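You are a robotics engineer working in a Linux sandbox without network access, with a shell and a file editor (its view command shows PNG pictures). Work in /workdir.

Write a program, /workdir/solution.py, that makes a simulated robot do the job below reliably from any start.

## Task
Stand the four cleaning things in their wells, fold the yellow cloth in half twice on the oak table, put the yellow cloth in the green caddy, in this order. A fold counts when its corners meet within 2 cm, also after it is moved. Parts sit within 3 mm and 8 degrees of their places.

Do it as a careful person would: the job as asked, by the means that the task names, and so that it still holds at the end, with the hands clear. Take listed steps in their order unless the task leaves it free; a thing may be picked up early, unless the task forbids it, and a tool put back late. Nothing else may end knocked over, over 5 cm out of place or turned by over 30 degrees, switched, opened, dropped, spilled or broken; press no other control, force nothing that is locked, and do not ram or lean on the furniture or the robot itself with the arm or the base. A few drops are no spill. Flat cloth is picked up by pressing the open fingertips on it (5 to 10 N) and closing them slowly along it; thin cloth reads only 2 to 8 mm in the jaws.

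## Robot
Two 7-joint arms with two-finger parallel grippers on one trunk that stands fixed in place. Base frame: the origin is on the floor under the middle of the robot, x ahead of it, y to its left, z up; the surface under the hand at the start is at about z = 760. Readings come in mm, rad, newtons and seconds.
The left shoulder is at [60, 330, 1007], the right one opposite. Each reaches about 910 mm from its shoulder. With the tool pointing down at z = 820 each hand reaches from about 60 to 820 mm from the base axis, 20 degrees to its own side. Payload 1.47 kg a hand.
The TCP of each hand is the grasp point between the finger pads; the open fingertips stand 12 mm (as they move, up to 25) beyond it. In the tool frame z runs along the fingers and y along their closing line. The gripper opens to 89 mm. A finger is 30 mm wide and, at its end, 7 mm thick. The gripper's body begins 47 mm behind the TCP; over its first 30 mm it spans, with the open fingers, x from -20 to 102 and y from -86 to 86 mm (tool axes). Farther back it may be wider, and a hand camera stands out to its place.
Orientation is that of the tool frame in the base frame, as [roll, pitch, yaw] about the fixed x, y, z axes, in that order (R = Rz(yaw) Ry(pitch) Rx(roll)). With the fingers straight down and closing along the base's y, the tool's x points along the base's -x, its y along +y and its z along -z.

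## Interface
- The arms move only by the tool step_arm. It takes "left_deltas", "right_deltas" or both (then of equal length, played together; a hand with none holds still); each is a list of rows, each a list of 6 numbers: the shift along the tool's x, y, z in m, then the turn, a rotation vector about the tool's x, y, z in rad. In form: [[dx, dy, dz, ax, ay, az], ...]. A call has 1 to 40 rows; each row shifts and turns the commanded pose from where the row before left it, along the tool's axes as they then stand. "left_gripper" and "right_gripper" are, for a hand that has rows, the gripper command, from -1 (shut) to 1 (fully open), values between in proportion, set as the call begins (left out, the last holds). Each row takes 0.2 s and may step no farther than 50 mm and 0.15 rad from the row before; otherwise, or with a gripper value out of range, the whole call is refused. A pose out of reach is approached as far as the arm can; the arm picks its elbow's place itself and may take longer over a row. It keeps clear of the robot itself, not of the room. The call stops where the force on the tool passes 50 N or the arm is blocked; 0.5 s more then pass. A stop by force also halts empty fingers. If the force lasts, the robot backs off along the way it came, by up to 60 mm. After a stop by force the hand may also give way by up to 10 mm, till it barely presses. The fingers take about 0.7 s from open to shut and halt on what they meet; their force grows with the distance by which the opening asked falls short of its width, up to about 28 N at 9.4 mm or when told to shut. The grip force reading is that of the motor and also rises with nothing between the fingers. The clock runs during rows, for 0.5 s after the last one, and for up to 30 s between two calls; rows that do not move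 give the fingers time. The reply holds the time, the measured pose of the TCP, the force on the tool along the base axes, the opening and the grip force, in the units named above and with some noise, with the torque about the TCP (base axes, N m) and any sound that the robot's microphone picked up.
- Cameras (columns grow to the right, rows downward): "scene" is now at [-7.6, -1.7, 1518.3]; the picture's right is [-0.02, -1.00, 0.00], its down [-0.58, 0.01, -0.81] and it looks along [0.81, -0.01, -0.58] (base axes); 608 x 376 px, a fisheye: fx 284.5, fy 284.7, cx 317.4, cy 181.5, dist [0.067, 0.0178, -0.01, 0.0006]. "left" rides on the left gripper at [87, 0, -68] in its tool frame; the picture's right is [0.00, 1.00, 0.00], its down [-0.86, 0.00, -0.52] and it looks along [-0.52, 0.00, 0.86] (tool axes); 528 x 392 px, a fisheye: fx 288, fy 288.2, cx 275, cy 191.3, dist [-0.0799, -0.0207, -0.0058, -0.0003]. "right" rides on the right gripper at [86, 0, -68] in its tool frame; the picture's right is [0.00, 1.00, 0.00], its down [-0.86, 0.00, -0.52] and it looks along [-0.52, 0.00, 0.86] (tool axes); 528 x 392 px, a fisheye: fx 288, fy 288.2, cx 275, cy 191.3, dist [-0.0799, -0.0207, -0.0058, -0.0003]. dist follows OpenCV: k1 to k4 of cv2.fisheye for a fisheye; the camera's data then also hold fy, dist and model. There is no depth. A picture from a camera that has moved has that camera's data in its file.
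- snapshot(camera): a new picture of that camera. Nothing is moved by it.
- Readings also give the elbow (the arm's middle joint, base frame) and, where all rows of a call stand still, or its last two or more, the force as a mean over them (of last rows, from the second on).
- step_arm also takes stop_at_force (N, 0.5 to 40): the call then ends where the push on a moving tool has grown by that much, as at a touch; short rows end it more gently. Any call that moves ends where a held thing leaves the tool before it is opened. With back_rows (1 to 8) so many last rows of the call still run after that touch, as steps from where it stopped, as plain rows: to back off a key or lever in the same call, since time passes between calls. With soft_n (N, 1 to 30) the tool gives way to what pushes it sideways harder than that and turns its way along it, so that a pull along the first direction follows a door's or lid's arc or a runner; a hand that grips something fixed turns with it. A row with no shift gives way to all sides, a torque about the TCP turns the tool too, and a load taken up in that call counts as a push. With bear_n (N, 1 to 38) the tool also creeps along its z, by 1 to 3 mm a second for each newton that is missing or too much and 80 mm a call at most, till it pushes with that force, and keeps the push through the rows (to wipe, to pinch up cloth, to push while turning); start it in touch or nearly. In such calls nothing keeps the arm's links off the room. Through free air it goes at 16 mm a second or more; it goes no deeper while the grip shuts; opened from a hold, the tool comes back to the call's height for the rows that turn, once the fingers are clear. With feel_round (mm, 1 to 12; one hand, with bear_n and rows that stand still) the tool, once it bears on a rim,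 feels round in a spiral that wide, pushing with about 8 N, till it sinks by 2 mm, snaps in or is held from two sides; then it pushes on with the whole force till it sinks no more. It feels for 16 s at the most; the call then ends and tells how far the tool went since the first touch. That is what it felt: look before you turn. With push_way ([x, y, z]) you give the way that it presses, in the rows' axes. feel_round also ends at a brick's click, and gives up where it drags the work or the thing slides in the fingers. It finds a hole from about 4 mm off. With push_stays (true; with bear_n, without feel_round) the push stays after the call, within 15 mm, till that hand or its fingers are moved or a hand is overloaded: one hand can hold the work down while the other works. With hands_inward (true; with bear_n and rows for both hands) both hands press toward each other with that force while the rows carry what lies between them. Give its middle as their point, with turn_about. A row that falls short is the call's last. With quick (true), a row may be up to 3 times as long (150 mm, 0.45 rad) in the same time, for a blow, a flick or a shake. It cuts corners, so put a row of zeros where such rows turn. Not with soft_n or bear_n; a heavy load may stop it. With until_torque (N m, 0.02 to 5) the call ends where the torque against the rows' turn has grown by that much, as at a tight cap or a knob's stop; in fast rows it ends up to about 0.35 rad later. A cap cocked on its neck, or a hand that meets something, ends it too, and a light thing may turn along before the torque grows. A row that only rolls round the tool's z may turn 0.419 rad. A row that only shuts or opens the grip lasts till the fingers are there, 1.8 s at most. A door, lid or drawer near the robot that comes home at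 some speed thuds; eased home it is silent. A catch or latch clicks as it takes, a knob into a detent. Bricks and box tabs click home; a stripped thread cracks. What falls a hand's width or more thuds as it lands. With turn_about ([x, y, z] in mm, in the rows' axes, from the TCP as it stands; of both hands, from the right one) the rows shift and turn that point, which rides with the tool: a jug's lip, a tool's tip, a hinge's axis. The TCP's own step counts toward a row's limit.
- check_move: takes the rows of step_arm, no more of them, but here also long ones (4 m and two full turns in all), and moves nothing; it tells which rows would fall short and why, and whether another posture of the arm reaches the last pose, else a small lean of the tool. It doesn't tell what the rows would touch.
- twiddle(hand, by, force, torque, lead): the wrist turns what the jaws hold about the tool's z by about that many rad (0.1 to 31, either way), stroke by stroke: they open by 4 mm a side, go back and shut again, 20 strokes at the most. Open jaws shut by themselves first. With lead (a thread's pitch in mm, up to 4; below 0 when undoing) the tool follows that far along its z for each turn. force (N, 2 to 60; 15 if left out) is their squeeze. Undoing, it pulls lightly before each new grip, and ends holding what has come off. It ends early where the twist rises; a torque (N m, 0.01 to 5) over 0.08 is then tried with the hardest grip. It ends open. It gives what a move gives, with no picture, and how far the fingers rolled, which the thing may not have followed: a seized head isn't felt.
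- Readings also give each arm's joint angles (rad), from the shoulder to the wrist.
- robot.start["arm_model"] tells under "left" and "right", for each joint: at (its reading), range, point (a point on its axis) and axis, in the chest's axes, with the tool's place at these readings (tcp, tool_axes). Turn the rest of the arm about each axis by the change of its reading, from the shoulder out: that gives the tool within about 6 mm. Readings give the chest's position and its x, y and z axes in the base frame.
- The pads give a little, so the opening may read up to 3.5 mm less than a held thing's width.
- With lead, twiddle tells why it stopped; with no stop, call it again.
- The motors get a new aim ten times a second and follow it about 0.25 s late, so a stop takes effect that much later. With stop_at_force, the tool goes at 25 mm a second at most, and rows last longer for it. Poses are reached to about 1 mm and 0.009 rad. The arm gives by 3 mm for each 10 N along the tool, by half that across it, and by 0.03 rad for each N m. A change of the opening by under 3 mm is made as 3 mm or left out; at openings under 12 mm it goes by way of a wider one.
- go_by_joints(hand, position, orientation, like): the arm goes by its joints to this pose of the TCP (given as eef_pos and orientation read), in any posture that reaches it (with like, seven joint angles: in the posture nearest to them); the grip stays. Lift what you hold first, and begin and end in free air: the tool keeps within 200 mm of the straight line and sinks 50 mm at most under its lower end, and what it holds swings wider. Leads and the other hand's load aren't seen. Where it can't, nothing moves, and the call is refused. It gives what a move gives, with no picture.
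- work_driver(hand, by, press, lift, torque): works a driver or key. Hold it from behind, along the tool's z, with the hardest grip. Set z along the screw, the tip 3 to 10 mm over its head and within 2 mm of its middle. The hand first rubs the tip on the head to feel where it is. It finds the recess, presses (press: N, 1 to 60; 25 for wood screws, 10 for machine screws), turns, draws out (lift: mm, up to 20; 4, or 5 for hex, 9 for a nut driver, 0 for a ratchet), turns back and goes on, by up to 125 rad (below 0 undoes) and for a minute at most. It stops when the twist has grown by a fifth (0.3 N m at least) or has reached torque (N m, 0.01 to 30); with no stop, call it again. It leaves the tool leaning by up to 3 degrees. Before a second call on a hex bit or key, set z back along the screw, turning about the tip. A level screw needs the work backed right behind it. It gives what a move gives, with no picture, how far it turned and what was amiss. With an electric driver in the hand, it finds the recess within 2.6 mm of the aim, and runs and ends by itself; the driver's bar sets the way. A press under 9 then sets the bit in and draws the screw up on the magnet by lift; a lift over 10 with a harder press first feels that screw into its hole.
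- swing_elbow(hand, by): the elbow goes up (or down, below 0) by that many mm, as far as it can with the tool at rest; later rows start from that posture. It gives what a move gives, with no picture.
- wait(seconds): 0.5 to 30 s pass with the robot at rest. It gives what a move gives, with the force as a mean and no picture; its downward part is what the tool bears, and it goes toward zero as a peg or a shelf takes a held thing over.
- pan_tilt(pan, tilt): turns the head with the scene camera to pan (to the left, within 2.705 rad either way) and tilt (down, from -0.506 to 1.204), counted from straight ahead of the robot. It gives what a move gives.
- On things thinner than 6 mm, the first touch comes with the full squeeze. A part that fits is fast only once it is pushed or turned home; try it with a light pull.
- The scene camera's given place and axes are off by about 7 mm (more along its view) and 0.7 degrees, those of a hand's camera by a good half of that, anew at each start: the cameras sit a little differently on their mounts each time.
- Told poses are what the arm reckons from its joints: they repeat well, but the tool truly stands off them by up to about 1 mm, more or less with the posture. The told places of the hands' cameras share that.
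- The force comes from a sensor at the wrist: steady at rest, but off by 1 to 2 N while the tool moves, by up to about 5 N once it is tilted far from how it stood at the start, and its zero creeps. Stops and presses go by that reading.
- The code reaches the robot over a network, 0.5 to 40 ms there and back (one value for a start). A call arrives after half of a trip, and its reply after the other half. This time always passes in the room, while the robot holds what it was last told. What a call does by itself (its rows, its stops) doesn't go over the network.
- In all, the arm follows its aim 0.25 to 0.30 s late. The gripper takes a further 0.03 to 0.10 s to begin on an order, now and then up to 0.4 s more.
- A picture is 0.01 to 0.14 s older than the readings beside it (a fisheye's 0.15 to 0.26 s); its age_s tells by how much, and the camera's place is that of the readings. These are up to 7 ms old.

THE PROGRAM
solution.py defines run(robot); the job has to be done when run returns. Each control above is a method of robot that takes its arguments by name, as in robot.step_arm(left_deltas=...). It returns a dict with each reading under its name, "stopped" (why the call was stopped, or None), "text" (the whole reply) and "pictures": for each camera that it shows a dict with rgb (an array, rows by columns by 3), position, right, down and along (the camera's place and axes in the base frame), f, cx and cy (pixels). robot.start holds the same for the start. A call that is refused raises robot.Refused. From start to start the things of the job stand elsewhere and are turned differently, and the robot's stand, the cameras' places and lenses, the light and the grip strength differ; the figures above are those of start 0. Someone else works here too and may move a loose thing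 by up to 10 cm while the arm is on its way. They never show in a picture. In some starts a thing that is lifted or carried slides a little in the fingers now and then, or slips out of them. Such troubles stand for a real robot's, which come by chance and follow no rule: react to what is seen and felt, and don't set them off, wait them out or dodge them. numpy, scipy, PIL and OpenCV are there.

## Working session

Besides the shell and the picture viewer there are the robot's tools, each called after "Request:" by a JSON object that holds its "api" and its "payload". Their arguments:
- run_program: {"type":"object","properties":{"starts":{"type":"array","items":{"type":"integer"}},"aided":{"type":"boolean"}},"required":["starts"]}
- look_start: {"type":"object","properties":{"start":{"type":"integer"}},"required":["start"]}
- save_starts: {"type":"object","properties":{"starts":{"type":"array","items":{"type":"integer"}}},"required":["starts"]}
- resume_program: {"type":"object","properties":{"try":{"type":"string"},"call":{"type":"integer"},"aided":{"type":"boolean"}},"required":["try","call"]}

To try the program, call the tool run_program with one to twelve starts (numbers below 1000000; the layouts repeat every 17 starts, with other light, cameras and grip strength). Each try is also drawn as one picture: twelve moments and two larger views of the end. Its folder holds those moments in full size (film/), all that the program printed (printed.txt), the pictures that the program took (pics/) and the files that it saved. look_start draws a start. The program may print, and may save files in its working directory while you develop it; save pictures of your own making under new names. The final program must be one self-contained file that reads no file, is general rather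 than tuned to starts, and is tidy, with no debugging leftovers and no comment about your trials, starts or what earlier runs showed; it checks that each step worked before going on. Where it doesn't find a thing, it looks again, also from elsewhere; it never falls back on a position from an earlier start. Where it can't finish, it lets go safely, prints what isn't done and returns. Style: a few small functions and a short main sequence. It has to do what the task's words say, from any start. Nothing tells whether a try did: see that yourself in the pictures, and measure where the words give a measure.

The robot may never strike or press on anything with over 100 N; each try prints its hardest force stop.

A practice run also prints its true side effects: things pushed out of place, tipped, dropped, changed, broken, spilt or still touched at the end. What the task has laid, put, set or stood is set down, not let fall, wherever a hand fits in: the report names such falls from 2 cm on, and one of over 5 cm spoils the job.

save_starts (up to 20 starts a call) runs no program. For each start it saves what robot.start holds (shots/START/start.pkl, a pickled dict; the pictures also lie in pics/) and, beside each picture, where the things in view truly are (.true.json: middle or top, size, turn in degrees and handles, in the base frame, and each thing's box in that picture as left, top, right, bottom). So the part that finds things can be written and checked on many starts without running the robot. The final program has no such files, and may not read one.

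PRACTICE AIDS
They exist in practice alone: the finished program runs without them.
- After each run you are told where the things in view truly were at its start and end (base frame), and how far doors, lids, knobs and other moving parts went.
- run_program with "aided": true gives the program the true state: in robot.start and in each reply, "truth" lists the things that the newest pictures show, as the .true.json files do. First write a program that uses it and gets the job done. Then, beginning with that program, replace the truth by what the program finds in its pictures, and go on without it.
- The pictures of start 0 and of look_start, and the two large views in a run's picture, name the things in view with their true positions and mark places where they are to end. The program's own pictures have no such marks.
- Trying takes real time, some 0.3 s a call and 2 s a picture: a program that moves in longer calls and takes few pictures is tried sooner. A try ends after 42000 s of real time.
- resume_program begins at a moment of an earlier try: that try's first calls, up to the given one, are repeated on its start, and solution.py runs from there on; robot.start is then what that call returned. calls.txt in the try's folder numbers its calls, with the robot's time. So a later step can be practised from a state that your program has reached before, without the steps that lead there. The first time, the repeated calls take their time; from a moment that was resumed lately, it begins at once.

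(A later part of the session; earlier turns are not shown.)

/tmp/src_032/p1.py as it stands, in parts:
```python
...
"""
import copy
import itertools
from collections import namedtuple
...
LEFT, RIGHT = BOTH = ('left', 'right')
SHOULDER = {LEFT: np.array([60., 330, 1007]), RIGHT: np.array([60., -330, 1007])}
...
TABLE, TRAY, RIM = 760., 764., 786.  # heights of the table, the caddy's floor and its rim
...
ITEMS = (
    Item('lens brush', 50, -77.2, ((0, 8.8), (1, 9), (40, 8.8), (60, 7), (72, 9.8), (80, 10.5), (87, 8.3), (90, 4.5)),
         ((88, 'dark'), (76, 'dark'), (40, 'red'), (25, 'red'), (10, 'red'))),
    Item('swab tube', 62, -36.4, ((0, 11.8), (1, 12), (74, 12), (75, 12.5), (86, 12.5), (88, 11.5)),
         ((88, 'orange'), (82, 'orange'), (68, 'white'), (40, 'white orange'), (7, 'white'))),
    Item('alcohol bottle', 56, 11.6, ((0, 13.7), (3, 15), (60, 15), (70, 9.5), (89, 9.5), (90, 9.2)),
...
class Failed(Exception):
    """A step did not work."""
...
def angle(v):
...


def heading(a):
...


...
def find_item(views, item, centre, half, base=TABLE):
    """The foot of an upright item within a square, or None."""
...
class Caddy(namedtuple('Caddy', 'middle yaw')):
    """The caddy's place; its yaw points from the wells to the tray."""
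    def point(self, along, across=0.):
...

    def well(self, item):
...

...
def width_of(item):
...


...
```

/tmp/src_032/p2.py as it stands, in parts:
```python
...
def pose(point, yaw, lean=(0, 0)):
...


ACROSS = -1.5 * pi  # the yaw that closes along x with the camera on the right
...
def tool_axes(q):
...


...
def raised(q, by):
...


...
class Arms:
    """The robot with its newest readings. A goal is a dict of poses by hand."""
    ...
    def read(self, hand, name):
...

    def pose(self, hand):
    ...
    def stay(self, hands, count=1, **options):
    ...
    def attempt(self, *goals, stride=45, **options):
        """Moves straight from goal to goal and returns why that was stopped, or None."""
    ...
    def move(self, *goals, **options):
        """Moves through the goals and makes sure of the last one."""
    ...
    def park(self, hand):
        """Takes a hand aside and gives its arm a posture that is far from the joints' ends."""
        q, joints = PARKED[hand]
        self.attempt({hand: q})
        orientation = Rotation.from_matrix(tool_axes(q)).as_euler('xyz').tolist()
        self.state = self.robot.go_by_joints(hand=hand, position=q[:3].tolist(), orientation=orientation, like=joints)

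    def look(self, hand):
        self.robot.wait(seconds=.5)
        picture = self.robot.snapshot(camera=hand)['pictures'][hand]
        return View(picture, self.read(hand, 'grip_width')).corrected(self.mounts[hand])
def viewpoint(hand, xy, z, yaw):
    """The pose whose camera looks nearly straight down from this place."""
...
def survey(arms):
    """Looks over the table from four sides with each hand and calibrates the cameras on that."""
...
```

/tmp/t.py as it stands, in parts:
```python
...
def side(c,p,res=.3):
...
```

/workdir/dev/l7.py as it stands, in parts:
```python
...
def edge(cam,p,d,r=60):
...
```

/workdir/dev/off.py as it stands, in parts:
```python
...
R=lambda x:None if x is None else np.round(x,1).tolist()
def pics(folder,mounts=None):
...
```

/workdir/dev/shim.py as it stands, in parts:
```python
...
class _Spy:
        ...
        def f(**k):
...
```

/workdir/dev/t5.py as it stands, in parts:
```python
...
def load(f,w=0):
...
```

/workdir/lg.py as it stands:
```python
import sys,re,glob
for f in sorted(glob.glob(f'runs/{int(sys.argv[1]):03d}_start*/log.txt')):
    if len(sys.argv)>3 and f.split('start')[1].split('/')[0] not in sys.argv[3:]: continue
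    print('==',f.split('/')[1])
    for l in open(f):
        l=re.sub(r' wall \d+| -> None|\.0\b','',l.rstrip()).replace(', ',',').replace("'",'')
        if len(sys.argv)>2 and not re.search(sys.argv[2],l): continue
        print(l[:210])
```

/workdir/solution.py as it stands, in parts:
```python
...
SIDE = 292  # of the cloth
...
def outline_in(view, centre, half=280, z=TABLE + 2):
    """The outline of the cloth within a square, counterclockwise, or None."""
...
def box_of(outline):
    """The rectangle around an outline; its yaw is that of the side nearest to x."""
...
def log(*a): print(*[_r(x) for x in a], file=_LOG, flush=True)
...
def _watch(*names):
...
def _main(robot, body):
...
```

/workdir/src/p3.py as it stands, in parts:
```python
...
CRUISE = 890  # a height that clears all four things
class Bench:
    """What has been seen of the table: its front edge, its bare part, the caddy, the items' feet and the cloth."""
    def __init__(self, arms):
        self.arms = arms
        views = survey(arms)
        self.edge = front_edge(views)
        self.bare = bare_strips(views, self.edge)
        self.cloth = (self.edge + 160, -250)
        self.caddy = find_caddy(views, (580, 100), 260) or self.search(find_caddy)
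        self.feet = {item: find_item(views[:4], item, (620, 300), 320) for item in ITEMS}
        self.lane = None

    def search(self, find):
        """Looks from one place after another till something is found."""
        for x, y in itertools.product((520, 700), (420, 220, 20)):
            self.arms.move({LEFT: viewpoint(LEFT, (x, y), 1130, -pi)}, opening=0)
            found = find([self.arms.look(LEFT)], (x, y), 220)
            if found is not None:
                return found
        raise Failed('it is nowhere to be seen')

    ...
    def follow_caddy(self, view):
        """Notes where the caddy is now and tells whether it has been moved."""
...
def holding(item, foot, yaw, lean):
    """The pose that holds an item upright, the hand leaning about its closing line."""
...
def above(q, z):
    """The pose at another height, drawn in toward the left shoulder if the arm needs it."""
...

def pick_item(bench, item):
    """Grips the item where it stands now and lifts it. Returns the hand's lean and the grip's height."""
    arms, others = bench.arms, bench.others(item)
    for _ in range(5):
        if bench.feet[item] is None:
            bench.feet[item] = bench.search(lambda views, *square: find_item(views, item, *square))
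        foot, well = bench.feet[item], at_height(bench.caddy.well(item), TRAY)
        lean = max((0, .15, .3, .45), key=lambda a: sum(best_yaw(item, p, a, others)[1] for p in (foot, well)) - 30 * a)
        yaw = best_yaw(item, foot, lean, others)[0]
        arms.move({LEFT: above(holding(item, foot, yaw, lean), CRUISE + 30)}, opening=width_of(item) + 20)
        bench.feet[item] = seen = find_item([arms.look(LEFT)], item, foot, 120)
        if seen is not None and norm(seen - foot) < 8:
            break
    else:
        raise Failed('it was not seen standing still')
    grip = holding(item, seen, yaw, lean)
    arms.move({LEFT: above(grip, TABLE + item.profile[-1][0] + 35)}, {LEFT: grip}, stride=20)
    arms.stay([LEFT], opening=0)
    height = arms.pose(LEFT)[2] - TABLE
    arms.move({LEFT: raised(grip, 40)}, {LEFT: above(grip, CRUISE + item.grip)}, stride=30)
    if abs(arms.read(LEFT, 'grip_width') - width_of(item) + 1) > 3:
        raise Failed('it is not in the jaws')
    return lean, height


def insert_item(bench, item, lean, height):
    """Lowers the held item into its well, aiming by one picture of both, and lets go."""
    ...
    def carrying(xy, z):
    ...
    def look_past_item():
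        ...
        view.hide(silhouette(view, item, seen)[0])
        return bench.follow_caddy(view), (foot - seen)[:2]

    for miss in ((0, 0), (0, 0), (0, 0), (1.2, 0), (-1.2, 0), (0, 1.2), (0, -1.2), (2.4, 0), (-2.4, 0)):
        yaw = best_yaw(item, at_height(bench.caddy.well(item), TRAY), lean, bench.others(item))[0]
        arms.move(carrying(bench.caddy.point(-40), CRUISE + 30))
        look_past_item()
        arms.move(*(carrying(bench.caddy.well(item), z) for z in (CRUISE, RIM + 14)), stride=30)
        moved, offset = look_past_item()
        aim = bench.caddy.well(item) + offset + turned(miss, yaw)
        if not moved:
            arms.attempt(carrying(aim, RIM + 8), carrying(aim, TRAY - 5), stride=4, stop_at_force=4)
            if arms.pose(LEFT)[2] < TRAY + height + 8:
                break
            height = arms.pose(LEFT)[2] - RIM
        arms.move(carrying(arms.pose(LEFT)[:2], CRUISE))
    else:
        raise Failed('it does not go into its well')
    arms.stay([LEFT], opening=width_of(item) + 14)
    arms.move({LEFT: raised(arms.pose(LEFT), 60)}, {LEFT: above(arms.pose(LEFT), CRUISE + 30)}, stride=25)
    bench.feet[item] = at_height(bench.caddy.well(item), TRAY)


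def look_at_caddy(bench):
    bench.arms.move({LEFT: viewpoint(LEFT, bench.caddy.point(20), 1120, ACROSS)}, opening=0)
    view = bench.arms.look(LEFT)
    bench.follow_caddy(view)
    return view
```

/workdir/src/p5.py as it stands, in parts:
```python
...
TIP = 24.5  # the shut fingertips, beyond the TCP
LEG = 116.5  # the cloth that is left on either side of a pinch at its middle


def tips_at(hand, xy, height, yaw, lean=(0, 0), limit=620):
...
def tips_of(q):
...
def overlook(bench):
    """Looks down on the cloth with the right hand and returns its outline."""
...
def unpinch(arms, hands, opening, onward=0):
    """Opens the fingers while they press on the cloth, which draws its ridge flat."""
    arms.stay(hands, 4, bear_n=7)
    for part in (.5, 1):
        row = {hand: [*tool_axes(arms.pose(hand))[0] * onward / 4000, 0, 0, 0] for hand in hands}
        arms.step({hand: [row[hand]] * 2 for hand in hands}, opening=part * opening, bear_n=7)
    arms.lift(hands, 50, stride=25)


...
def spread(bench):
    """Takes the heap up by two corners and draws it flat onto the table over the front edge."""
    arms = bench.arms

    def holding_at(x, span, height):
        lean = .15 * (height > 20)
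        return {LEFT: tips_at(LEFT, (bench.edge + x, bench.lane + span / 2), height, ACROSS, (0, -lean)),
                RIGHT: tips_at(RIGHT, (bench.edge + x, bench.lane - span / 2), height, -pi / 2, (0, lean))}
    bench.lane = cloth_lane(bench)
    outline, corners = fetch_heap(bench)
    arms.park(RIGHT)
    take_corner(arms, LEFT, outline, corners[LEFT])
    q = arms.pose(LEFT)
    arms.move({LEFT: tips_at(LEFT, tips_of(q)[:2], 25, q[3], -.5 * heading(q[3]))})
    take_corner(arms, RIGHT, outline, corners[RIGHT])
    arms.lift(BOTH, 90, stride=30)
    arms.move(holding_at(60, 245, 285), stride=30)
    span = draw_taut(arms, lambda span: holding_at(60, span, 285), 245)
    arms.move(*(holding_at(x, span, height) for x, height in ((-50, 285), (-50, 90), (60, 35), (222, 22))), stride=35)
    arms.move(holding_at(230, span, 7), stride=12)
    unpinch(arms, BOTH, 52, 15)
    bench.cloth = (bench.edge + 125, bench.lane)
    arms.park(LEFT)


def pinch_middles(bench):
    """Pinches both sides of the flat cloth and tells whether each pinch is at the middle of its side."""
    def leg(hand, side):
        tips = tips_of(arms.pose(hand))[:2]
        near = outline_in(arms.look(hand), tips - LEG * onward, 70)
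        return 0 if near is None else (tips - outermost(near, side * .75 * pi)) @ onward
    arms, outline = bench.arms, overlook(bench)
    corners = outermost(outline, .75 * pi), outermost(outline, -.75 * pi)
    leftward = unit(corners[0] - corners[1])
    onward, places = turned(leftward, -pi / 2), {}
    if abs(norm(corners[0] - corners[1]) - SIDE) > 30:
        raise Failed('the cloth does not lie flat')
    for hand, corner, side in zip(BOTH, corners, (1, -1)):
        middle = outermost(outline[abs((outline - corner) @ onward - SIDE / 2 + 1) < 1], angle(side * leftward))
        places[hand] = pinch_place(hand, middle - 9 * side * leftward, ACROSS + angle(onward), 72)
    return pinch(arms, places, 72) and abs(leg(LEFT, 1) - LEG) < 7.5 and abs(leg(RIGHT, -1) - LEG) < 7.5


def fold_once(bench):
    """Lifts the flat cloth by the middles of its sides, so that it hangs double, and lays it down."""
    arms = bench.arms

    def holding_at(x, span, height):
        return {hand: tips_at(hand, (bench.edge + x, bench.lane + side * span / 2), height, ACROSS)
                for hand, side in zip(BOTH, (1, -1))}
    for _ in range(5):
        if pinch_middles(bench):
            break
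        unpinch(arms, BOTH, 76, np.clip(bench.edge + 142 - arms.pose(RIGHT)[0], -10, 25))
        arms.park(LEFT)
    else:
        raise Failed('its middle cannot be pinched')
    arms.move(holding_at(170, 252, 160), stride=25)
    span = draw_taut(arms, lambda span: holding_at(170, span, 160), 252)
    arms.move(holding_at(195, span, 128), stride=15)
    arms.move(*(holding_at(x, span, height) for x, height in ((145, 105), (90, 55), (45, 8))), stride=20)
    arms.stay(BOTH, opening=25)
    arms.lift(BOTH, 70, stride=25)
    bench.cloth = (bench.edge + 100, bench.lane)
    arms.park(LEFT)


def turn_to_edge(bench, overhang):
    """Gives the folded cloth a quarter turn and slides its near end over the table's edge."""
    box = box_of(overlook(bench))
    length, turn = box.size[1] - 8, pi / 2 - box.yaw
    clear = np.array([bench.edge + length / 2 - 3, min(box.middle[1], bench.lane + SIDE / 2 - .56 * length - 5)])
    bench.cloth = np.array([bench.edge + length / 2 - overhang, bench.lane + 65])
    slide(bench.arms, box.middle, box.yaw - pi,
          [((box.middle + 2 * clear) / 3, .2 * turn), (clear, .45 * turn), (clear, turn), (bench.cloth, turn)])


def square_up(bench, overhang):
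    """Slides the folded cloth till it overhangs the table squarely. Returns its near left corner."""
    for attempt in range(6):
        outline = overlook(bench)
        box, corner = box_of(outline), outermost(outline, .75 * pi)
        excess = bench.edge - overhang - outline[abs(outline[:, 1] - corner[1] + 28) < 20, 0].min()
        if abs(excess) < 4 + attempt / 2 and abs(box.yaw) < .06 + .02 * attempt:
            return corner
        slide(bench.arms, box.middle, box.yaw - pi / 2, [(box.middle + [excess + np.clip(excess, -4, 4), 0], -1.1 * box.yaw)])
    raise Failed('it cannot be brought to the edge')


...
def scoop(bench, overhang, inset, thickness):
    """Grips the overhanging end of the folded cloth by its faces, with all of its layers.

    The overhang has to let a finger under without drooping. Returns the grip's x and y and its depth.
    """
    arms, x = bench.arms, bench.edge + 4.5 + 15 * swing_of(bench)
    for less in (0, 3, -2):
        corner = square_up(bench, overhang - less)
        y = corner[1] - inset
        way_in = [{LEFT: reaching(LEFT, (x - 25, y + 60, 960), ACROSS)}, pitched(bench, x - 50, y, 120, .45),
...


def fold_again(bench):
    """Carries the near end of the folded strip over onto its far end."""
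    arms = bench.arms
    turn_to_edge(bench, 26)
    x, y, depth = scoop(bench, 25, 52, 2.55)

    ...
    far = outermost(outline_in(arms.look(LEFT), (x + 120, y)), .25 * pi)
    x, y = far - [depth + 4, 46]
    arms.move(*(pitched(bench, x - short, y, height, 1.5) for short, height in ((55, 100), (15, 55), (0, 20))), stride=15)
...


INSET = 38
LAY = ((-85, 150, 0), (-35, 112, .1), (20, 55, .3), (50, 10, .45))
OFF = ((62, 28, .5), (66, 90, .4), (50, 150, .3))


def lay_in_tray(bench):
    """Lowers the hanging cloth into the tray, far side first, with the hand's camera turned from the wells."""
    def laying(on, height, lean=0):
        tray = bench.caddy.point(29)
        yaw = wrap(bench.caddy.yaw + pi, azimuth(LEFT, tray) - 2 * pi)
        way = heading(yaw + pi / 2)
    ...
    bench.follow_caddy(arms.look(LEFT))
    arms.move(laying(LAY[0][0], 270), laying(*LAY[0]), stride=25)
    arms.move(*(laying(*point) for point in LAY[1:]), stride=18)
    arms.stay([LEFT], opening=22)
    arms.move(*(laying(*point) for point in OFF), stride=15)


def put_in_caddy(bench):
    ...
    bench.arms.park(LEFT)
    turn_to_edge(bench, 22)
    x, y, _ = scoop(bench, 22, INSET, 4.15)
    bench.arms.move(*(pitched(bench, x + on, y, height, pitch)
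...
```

View /workdir/v/a.png

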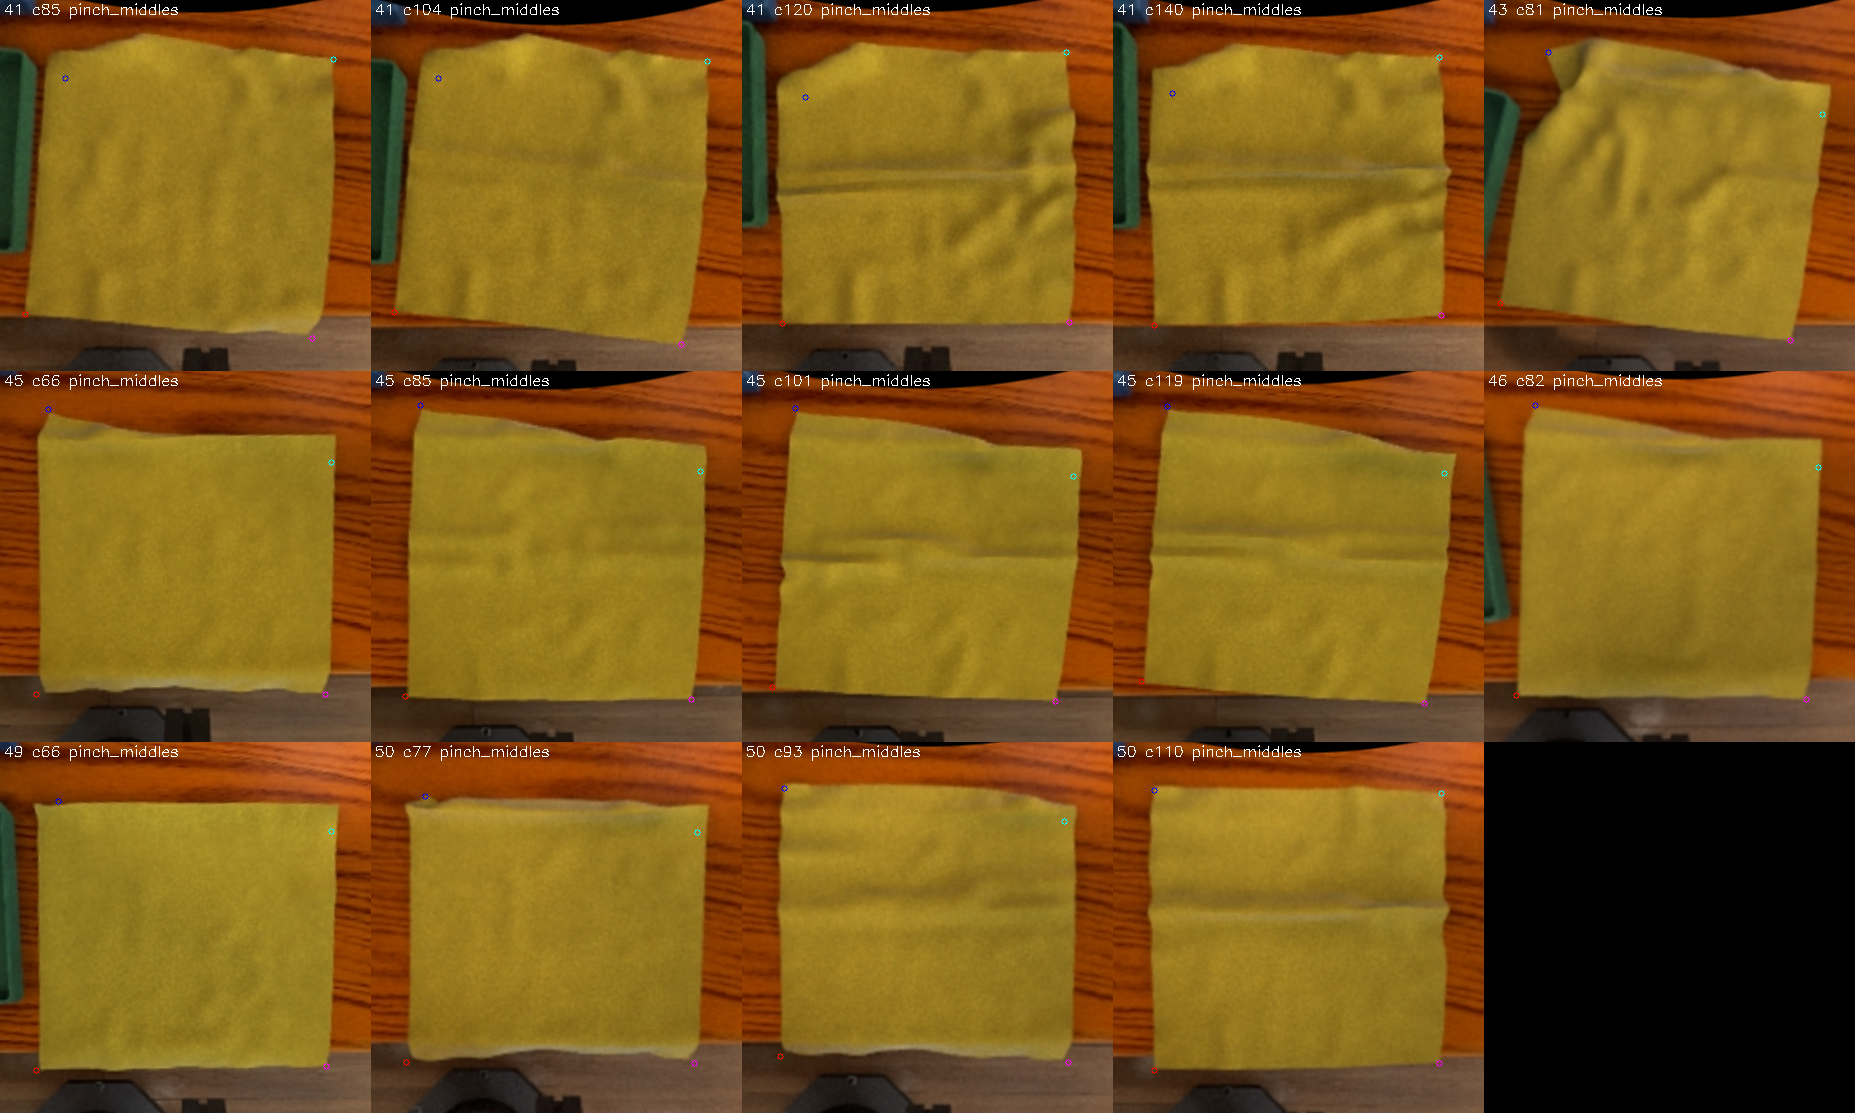

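```bash
cd /workdir && python lg.py 33 'EXC|SHORT|CHECK' 37 | cut -c1-400; python lg.py 33 '.' 48 | awk '/AFTER C/{f=1} f' | grep -v '!' | sed -E 's/ t [0-9.]+$//' | cut -c1-170 | head -16; echo; python lg.py 33 '^square_up|^slide|BEFORE|^fold_a|^fold_o' | sed -E 's/^(slide|square_up|BEFORE|fold_again|fold_once).*/\1/' | tr '\n' ' ' | sed 's/== /\n/g; s/square_up/Q/g; s/slide/s/g; s/BEFORE/|/g; s/fold_again/F2/g; s/fold_once/F1/g'
```

```text
== 033_start37
AFTER C [[-2,-8,1,10],[-3,-3,4,1]] max 19 z [766,761,763,763]
slide T [[380,-193,766],[371,-198,760],[363,-195,761],[372,-189,764]] gaps [9,9,12,11] max 18 0.19 c 187
BEFORE C [[-1,-8,1,8],[-4,-1,5,1]] max 18
square_up -> [363.7,-191.2] T [[380,-193,766],[371,-198,760],[363,-195,761],[372,-189,764]] gaps [9,9,12,11] max 18 0.19 c 190
slide T [[406,-191,766],[399,-199,761],[390,-195,762],[400,-187,764]] gaps [7,10,12,13] max 17 0.2 c 205
slide T [[377,-192,766],[371,-202,760],[361,-198,761],[371,-189,764]] gaps [7,11,13,14] max 18 0.19 c 212
slide T [[384,-191,766],[378,-202,761],[368,-198,762],[378,-189,764]] gaps [7,11,13,14] max 18 0.19 c 220
square_up -> [369.2,-193.3] T [[384,-191,766],[378,-202,761],[368,-198,762],[378,-189,764]] gaps [7,11,13,14] max 18 0.19 c 223
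slide T [[411,-190,766],[405,-202,761],[396,-197,762],[407,-188,764]] gaps [5,10,14,14] max 17 0.2 c 237
slide T [[373,-191,766],[367,-204,760],[358,-199,761],[368,-189,764]] gaps [6,10,16,14] max 18 0.2 c 247
square_up -> [367.2,-186.6] T [[373,-191,766],[367,-204,760],[358,-199,761],[368,-189,764]] gaps [6,10,16,14] max 18 0.2 c 253
slide T [[401,-189,765],[396,-203,761],[386,-198,763],[397,-187,763]] gaps [5,11,15,16] max 18 0.2 c 270
XX scoop Failed(its layers cannot be gripped) line [903] l[470.4,129.8,999.7] F[-0.3,0,0.7] w50.5 r[467.4,-238,850.9] F[0.1,0,0.4] w75.7 T [[401,-189,765],[396,-203,761],
EXC [File "solution.py",line 1051,in _body,File "solution.py",line 1003,in g,File "solution.py",line 903,in scoop,<run_path>.Failed: its layers cannot be gripped]
END


033_start35 s F1 s Q F2 s | Q s | s Q s | Q 
033_start37 s F1 s Q F2 s | Q s | s s Q 
033_start39 F1 s Q F2 s | Q s | Q s | Q 
033_start41 s F1 s Q F2 s | s Q s s Q s s s Q s 
033_start43 s F1 s Q s s Q s s Q F2 s | Q s s Q s s Q s | Q s s Q s s s Q s 
033_start44 F1 s Q F2 s | s Q s | Q s s Q s s Q s 
033_start45 F1 s s Q F2 s | Q s s s Q s s Q s 
033_start46 s F1 s s Q s s Q s s Q F2 s | Q s s Q s s Q s | Q s s Q s s s Q s 
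033_start47 s F1 s s Q F2 s | Q s | Q s | Q s s s Q s s s Q s 
033_start48 s F1 s Q F2 s | Q s | Q s | Q s s s Q s s Q s 
033_start49 F1 s s Q F2 s | Q s s Q s s Q s | Q s | Q 
033_start50 s F1 s Q F2 s | Q s s s Q s s s Q s 
```

```bash
cd /workdir && tail -4 runs/033_start37/log.txt | cut -c1-220; tail -3 runs/033_start37/calls.txt; python - <<'E'
exec(open('/workdir/dev/off.py').read())
p=json.load(open('runs/033_start37/pics.json'))[-1]; print(p['state']['left_joint angles'],p['state']['right_eef_pos'])
for d in sorted(glob.glob('runs/029_start*')):
    p=pics(d)[-1]; c=p['truth']['green caddy']; cad=Caddy(np.array(c['centre'][:2]),np.radians(c['yaw']))
    print(d[-2:],[None if (f:=find_item([p['view']],i,cad.well(i),12,TRAY)) is None else R(norm(f[:2]-cad.well(i))) for i in ITEMS],end='  ')
E
```

```text
  held [[-3, -4, 0, 6], [-4, -2, 4, 2]] max 11
AFTER B [[-6, -7, 7, 7], [-4, -3, 5, 3]] max 16 z [768, 761, 763, 765]
END t 329.2 wall 2732
196 324.4 s step_arm
197 327.4 s step_arm
198 329.2 s step_arm
[0.244, 0.634, 0.794, 1.981, -1.269, 0.82, 0.288] [540.0, -560.1, 1000.1]
37 [2.8, 4.3, 3.4, 2.2]  40 [1.2, 0.9, 2.6, 0.9]  43 [1.2, 6.8, 0.8, 0.9]  44 [2.2, 1.1, 0.5, 1.3]  46 [2.3, 7.8, 3.1, 1.8]  47 [3.5, 2.2, 2.1, 1.4]  49 [1.8, 1.9, 2.1, 1.7]  50 [1.6, 1.7, 3.1, 2.4]  
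```

```bash
cd /workdir && python - <<'E'
def sub(f,*pairs):
    s=open(f).read()
    for a,b in pairs:
        assert s.count(a)==1,(f,a,s.count(a)); s=s.replace(a,b)
    open(f,'w').write(s)
sub('src/p1.py',('import copy\n','import contextlib\nimport copy\n'))
sub('src/p2.py',('''        self.attempt({hand: q})
        orientation = Rotation.from_matrix(tool_axes(q)).as_euler('xyz').tolist()
        self.state = self.robot.go_by_joints(hand=hand, position=q[:3].tolist(), orientation=orientation, like=joints)
''','''        orientation = Rotation.from_matrix(tool_axes(q)).as_euler('xyz').tolist()
        with contextlib.suppress(Failed):
            self.move({hand: q})
        with contextlib.suppress(self.robot.Refused):
            self.state = self.robot.go_by_joints(hand=hand, position=q[:3].tolist(), orientation=orientation, like=joints)
'''))
sub('src/p3.py',('''        self.arms = arms
        views = survey(arms)
''','''        self.arms = arms
        self.edge = self.bare = self.lane = self.cloth = self.caddy = self.feet = None

    def look_over(self):
        views = survey(self.arms)
        self.arms.park(RIGHT)
        self.arms.park(LEFT)
'''),('''        self.lane = None
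''',''),
('''    for _ in range(5):
        if bench.feet[item] is None:''','''    for _ in range(6):
        if bench.feet[item] is None:'''),
('''        if seen is not None and norm(seen - foot) < 8:
            break
    else:
        raise Failed('it was not seen standing still')
    grip = holding(item, seen, yaw, lean)
    arms.move({LEFT: above(grip, TABLE + item.profile[-1][0] + 35)}, {LEFT: grip}, stride=20)
    arms.stay([LEFT], opening=0)
    height = arms.pose(LEFT)[2] - TABLE
    arms.move({LEFT: raised(grip, 40)}, {LEFT: above(grip, CRUISE + item.grip)}, stride=30)
    if abs(arms.read(LEFT, 'grip_width') - width_of(item) + 1) > 3:
        raise Failed('it is not in the jaws')
    return lean, height
''','''        if seen is None or norm(seen - foot) > 8:
            continue
        grip = holding(item, seen, yaw, lean)
        if not arms.attempt({LEFT: above(grip, TABLE + item.profile[-1][0] + 35)}, {LEFT: grip}, stride=20):
            arms.stay([LEFT], opening=0)
        height = arms.pose(LEFT)[2] - TABLE
        if not in_jaws(arms, item):
            arms.stay([LEFT], opening=width_of(item) + 20)
        arms.move({LEFT: raised(grip, 40)}, {LEFT: above(grip, CRUISE + item.grip)}, stride=30)
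        if in_jaws(arms, item):
            return lean, height
    raise Failed(f'the {item.name} cannot be picked up')
'''),
('''def pick_item(''','''def in_jaws(arms, item):
    return abs(arms.read(LEFT, 'grip_width') - width_of(item) + 1) < 3


def pick_item('''),
('''        moved, offset = look_past_item()
''','''        moved, offset = look_past_item()
        if not in_jaws(arms, item):
            raise Failed(f'the {item.name} has slipped from the jaws')
'''),
('''        raise Failed('it does not go into its well')
''','''        arms.move(carrying(bench.feet[item][:2], CRUISE))
        raise Failed(f'the {item.name} does not go into its well')
'''),
("raise Failed('it is nowhere to be seen')","raise Failed(f'the {name} is nowhere to be seen')"),
("def search(self, find):","def search(self, name, find):"),("self.search(find_caddy)","self.search('caddy', find_caddy)"),("bench.search(lambda","bench.search(item.name, lambda"),
('''def look_at_caddy(bench):
    bench.arms.move({LEFT: viewpoint(LEFT, bench.caddy.point(20), 1120, ACROSS)}, opening=0)
    view = bench.arms.look(LEFT)
    bench.follow_caddy(view)
    return view
''','''def look_at_caddy(bench, yaw=ACROSS):
    bench.arms.move({LEFT: viewpoint(LEFT, bench.caddy.point(0), 1110, yaw)}, opening=0)
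    view = bench.arms.look(LEFT)
    bench.follow_caddy(view)
    return view


def not_in_wells(bench):
    """The items that are seen in their wells from no side."""
    missing = ITEMS
    for yaw in (-pi, ACROSS, -pi / 2):
        if missing:
            view = look_at_caddy(bench, yaw)
            missing = [item for item in missing if find_item([view], item, bench.caddy.well(item), 12, TRAY) is None]
    return missing


def stand_items(bench):
    """Stands the items in their wells, from the well nearest to the left shoulder outward."""
    items = ITEMS
    for _ in range(2):
        for item in sorted(items, key=lambda item: norm(bench.caddy.well(item) - SHOULDER[LEFT][:2])):
            insert_item(bench, item, *pick_item(bench, item))
        items = not_in_wells(bench)
        if not items:
            return bench.arms.park(LEFT)
        bench.feet.update(dict.fromkeys(items))
    raise Failed(f'the {items[0].name} does not stand in its well')
'''))
sub('src/p5.py',('''    arms.stay(hands, 4, bear_n=7)
    for part in (.5, 1):
        row = {hand: [*tool_axes(arms.pose(hand))[0] * onward / 4000, 0, 0, 0] for hand in hands}
        arms.step({hand: [row[hand]] * 2 for hand in hands}, opening=part * opening, bear_n=7)
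''','''    count = int(np.ceil(opening / 18))
    arms.stay(hands, 4, bear_n=7)
    for k in range(count):
        rows = {hand: [[*tool_axes(arms.pose(hand))[0] * onward / count / 3000, 0, 0, 0]] * 3 for hand in hands}
        arms.step(rows, opening=opening * (k + 1) / count, bear_n=7)
'''),
("(60, 35), (222, 22))","(60, 35), (230, 22))"),("holding_at(230, span, 7)","holding_at(238, span, 7)"),("unpinch(arms, BOTH, 52, 15)","unpinch(arms, BOTH, 36, 11)"),("(bench.edge + 125, bench.lane)","(bench.edge + 135, bench.lane)"),
("@ onward - SIDE / 2 + 1) < 1]","@ onward - SIDE / 2) < 1]"),("ACROSS + angle(onward), 72)","ACROSS + angle(onward), 66)"),("pinch(arms, places, 72)","pinch(arms, places, 66)"),
("unpinch(arms, BOTH, 76, np.clip(bench.edge + 142 - arms.pose(RIGHT)[0], -10, 25))","unpinch(arms, BOTH, 80, np.clip(bench.edge + 145 - arms.pose(RIGHT)[0], -10, 25))"),
("depth + 4, 46","depth + 4, 48"),("for less in (0, 3, -2):\n        corner = square_up(bench, overhang - less)","for more in (0, 4, -3):\n        corner = square_up(bench, overhang + more)"),
('''def turn_to_edge(bench, overhang):
    """Gives the folded cloth a quarter turn and slides its near end over the table's edge."""
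    box = box_of(overlook(bench))
''','''def check_fold(outline, size):
    """Makes sure that the cloth is of the size that its folds should have left, and returns its box."""
    box = outline is not None and box_of(outline)
    if not box or abs(box.size - size).max() > 30:
        raise Failed('the corners do not meet')
    return box


def turn_to_edge(bench, overhang, size):
    """Gives the folded cloth a quarter turn and slides its near end over the table's edge."""
    box = check_fold(overlook(bench), size)
'''),
("turn_to_edge(bench, 26)","turn_to_edge(bench, 26, (SIDE / 2, SIDE))"),
("    turn_to_edge(bench, 22)\n    x, y, _ = scoop(bench, 22, INSET, 4.15)","    turn_to_edge(bench, 23, SIDE / 2)\n    x, y, _ = scoop(bench, 23, INSET, 4.15)"),
('''INSET = 38
LAY = ((-85, 150, 0), (-35, 112, .1), (20, 55, .3), (50, 10, .45))
OFF = ((62, 28, .5), (66, 90, .4), (50, 150, .3))


''',''),
("LEG = 116.5  # the cloth that is left on either side of a pinch at its middle\n","LEG = 116.5  # the cloth that is left on either side of a pinch at its middle\nINSET = 36  # from the corners of the folded cloth to the grip that carries it\n"),
('''    arms.move(laying(LAY[0][0], 270), laying(*LAY[0]), stride=25)
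    arms.move(*(laying(*point) for point in LAY[1:]), stride=18)
''','''    arms.move(laying(-25, 230, .8), laying(-25, 150, .8), stride=25)
    arms.move(laying(0, 100, .8), laying(28, 50, .7), laying(50, 10, .45), stride=18)
'''),("arms.move(*(laying(*point) for point in OFF), stride=15)","arms.move(laying(66, 24, .5), laying(85, 50, .5), laying(85, 170, .3), stride=15)"),
("    lay_in_tray(bench)\n","""    lay_in_tray(bench)
    outline = outline_in(look_at_caddy(bench), bench.caddy.point(29), 130, TRAY + 6)
    if norm(check_fold(outline, SIDE / 2).middle - bench.caddy.point(29)) > 35:
        raise Failed('it does not lie in the tray')
"""))
E
cat > src/p6.py <<'E'


# ---------------------------------------------------------------- the job

STEPS = (('finding the things', Bench.look_over),
         ('standing the cleaning things in their wells', stand_items),
         ('spreading the cloth', spread),
         ('the first fold', fold_once),
         ('the second fold', fold_again),
         ('putting the cloth in the caddy', put_in_caddy))


def let_go(bench):
    """Sets down on the table whatever the hands still hold, and lifts them."""
    arms = bench.arms
    poses = {hand: arms.pose(hand) for hand in BOTH
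             if arms.read(hand, 'grip_width') > 1.2 and arms.read(hand, 'gripper_force') > 12}
    if poses:
        inward = max(0, *(bench.edge + 40 - q[0] for q in poses.values() if q[2] > CRUISE))  if any(q[2] > CRUISE for q in poses.values()) else 0
        over = {hand: q + [inward, 0, 0, 0, 0, 0] for hand, q in poses.items()}
        arms.attempt(over)
        arms.attempt({hand: raised(q, TABLE + 8 - tips_of(q)[2]) for hand, q in over.items()}, stride=15, stop_at_force=4)
        arms.stay(poses, opening=55)
    for hand in BOTH:
        arms.attempt({hand: raised(arms.pose(hand), max(0, 980 - arms.pose(hand)[2]))})


def run(robot):
    bench = Bench(Arms(robot))
    for k, (_, step) in enumerate(STEPS):
        try:
            step(bench)
        except (Failed, robot.Refused) as trouble:
            print(f'Not done: {", ".join(name for name, _ in STEPS[k:])} ({trouble}).')
            let_go(bench)
            return
    print('Done.')
E
python - <<'E'
s=open('/workdir/src/p6.py').read()
a=s.index('        inward ='); b=s.index('        over =')
s=s[:a]+"        inward = max(max(0, bench.edge + 40 - q[0]) * (q[2] > CRUISE) for q in poses.values())\n"+s[b:]
open('/workdir/src/p6.py','w').write(s)
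E
cat > dev/m4.py <<'E'
_CLOTH=('overlook','fetch_heap','take_corner','pinch','spread','fold_once','square_up','scoop','fold_again','put_in_caddy','draw_taut','slide','pinch_middles')
_watch('fit_mount','pick_item','insert_item','not_in_wells','stand_items','fetch_heap','pinch','pinch_middles','spread','fold_once','square_up','scoop','fold_again','put_in_caddy','draw_taut','slide','cloth_lane','check_fold','let_go')
STEPS=tuple((n,globals().get(f.__name__,f)) for n,f in STEPS)
if globals().get('_NOITEMS'): STEPS=STEPS[:1]+STEPS[2:]
_r0=_r
def _r(x):
    if isinstance(x,np.ndarray) and x.size>12: return '.'
    if isinstance(x,np.bool_): return bool(x)
    return _r0(x)
_tr=_truth
def _truth(n,a):
    t=_tr('overlook',a) if n=='put_in_caddy' else _tr(n,a)
    return t+(['w',_S['s']['left_grip_width'],_S['s']['right_grip_width']] if n in('pinch','scoop','draw_taut') else [])
_p=pinch
def pinch(arms,places,w):
    r=_p(arms,places,w)
    if len(places)==2:
        o=np.array(_T['yellow cloth']['own_corners'])[:,:2]; L=[]
        for h,i in((LEFT,0),(RIGHT,1)):
            q=arms.pose(h); e=heading(q[3]+pi/2); e*=np.sign(e[0]); L+=[(tips_of(q)[:2]-o[i])@e]
        log('   legs',L)
    return r
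_st=Arms.stay
def _stay(self,hands,count=1,**o):
    r=_st(self,hands,count,**o)
    if o=={'opening':0}: log('   shut',self.read(LEFT,'grip_width'),self.read(LEFT,'gripper_force'))
    return r
Arms.stay=_stay
_run=run
def _body(robot):
    _run(robot); log('FINAL',*_tr('overlook',[]),_tr('caddy',[]))
def run(robot): _main(robot,_body)
E
(echo "_NOITEMS=1"; cat dev/m4.py) > dev/m5.py; ./mk.sh m4; python -m pyflakes solution.py 2>/dev/null | head
```

```text
1136 solution.py
```

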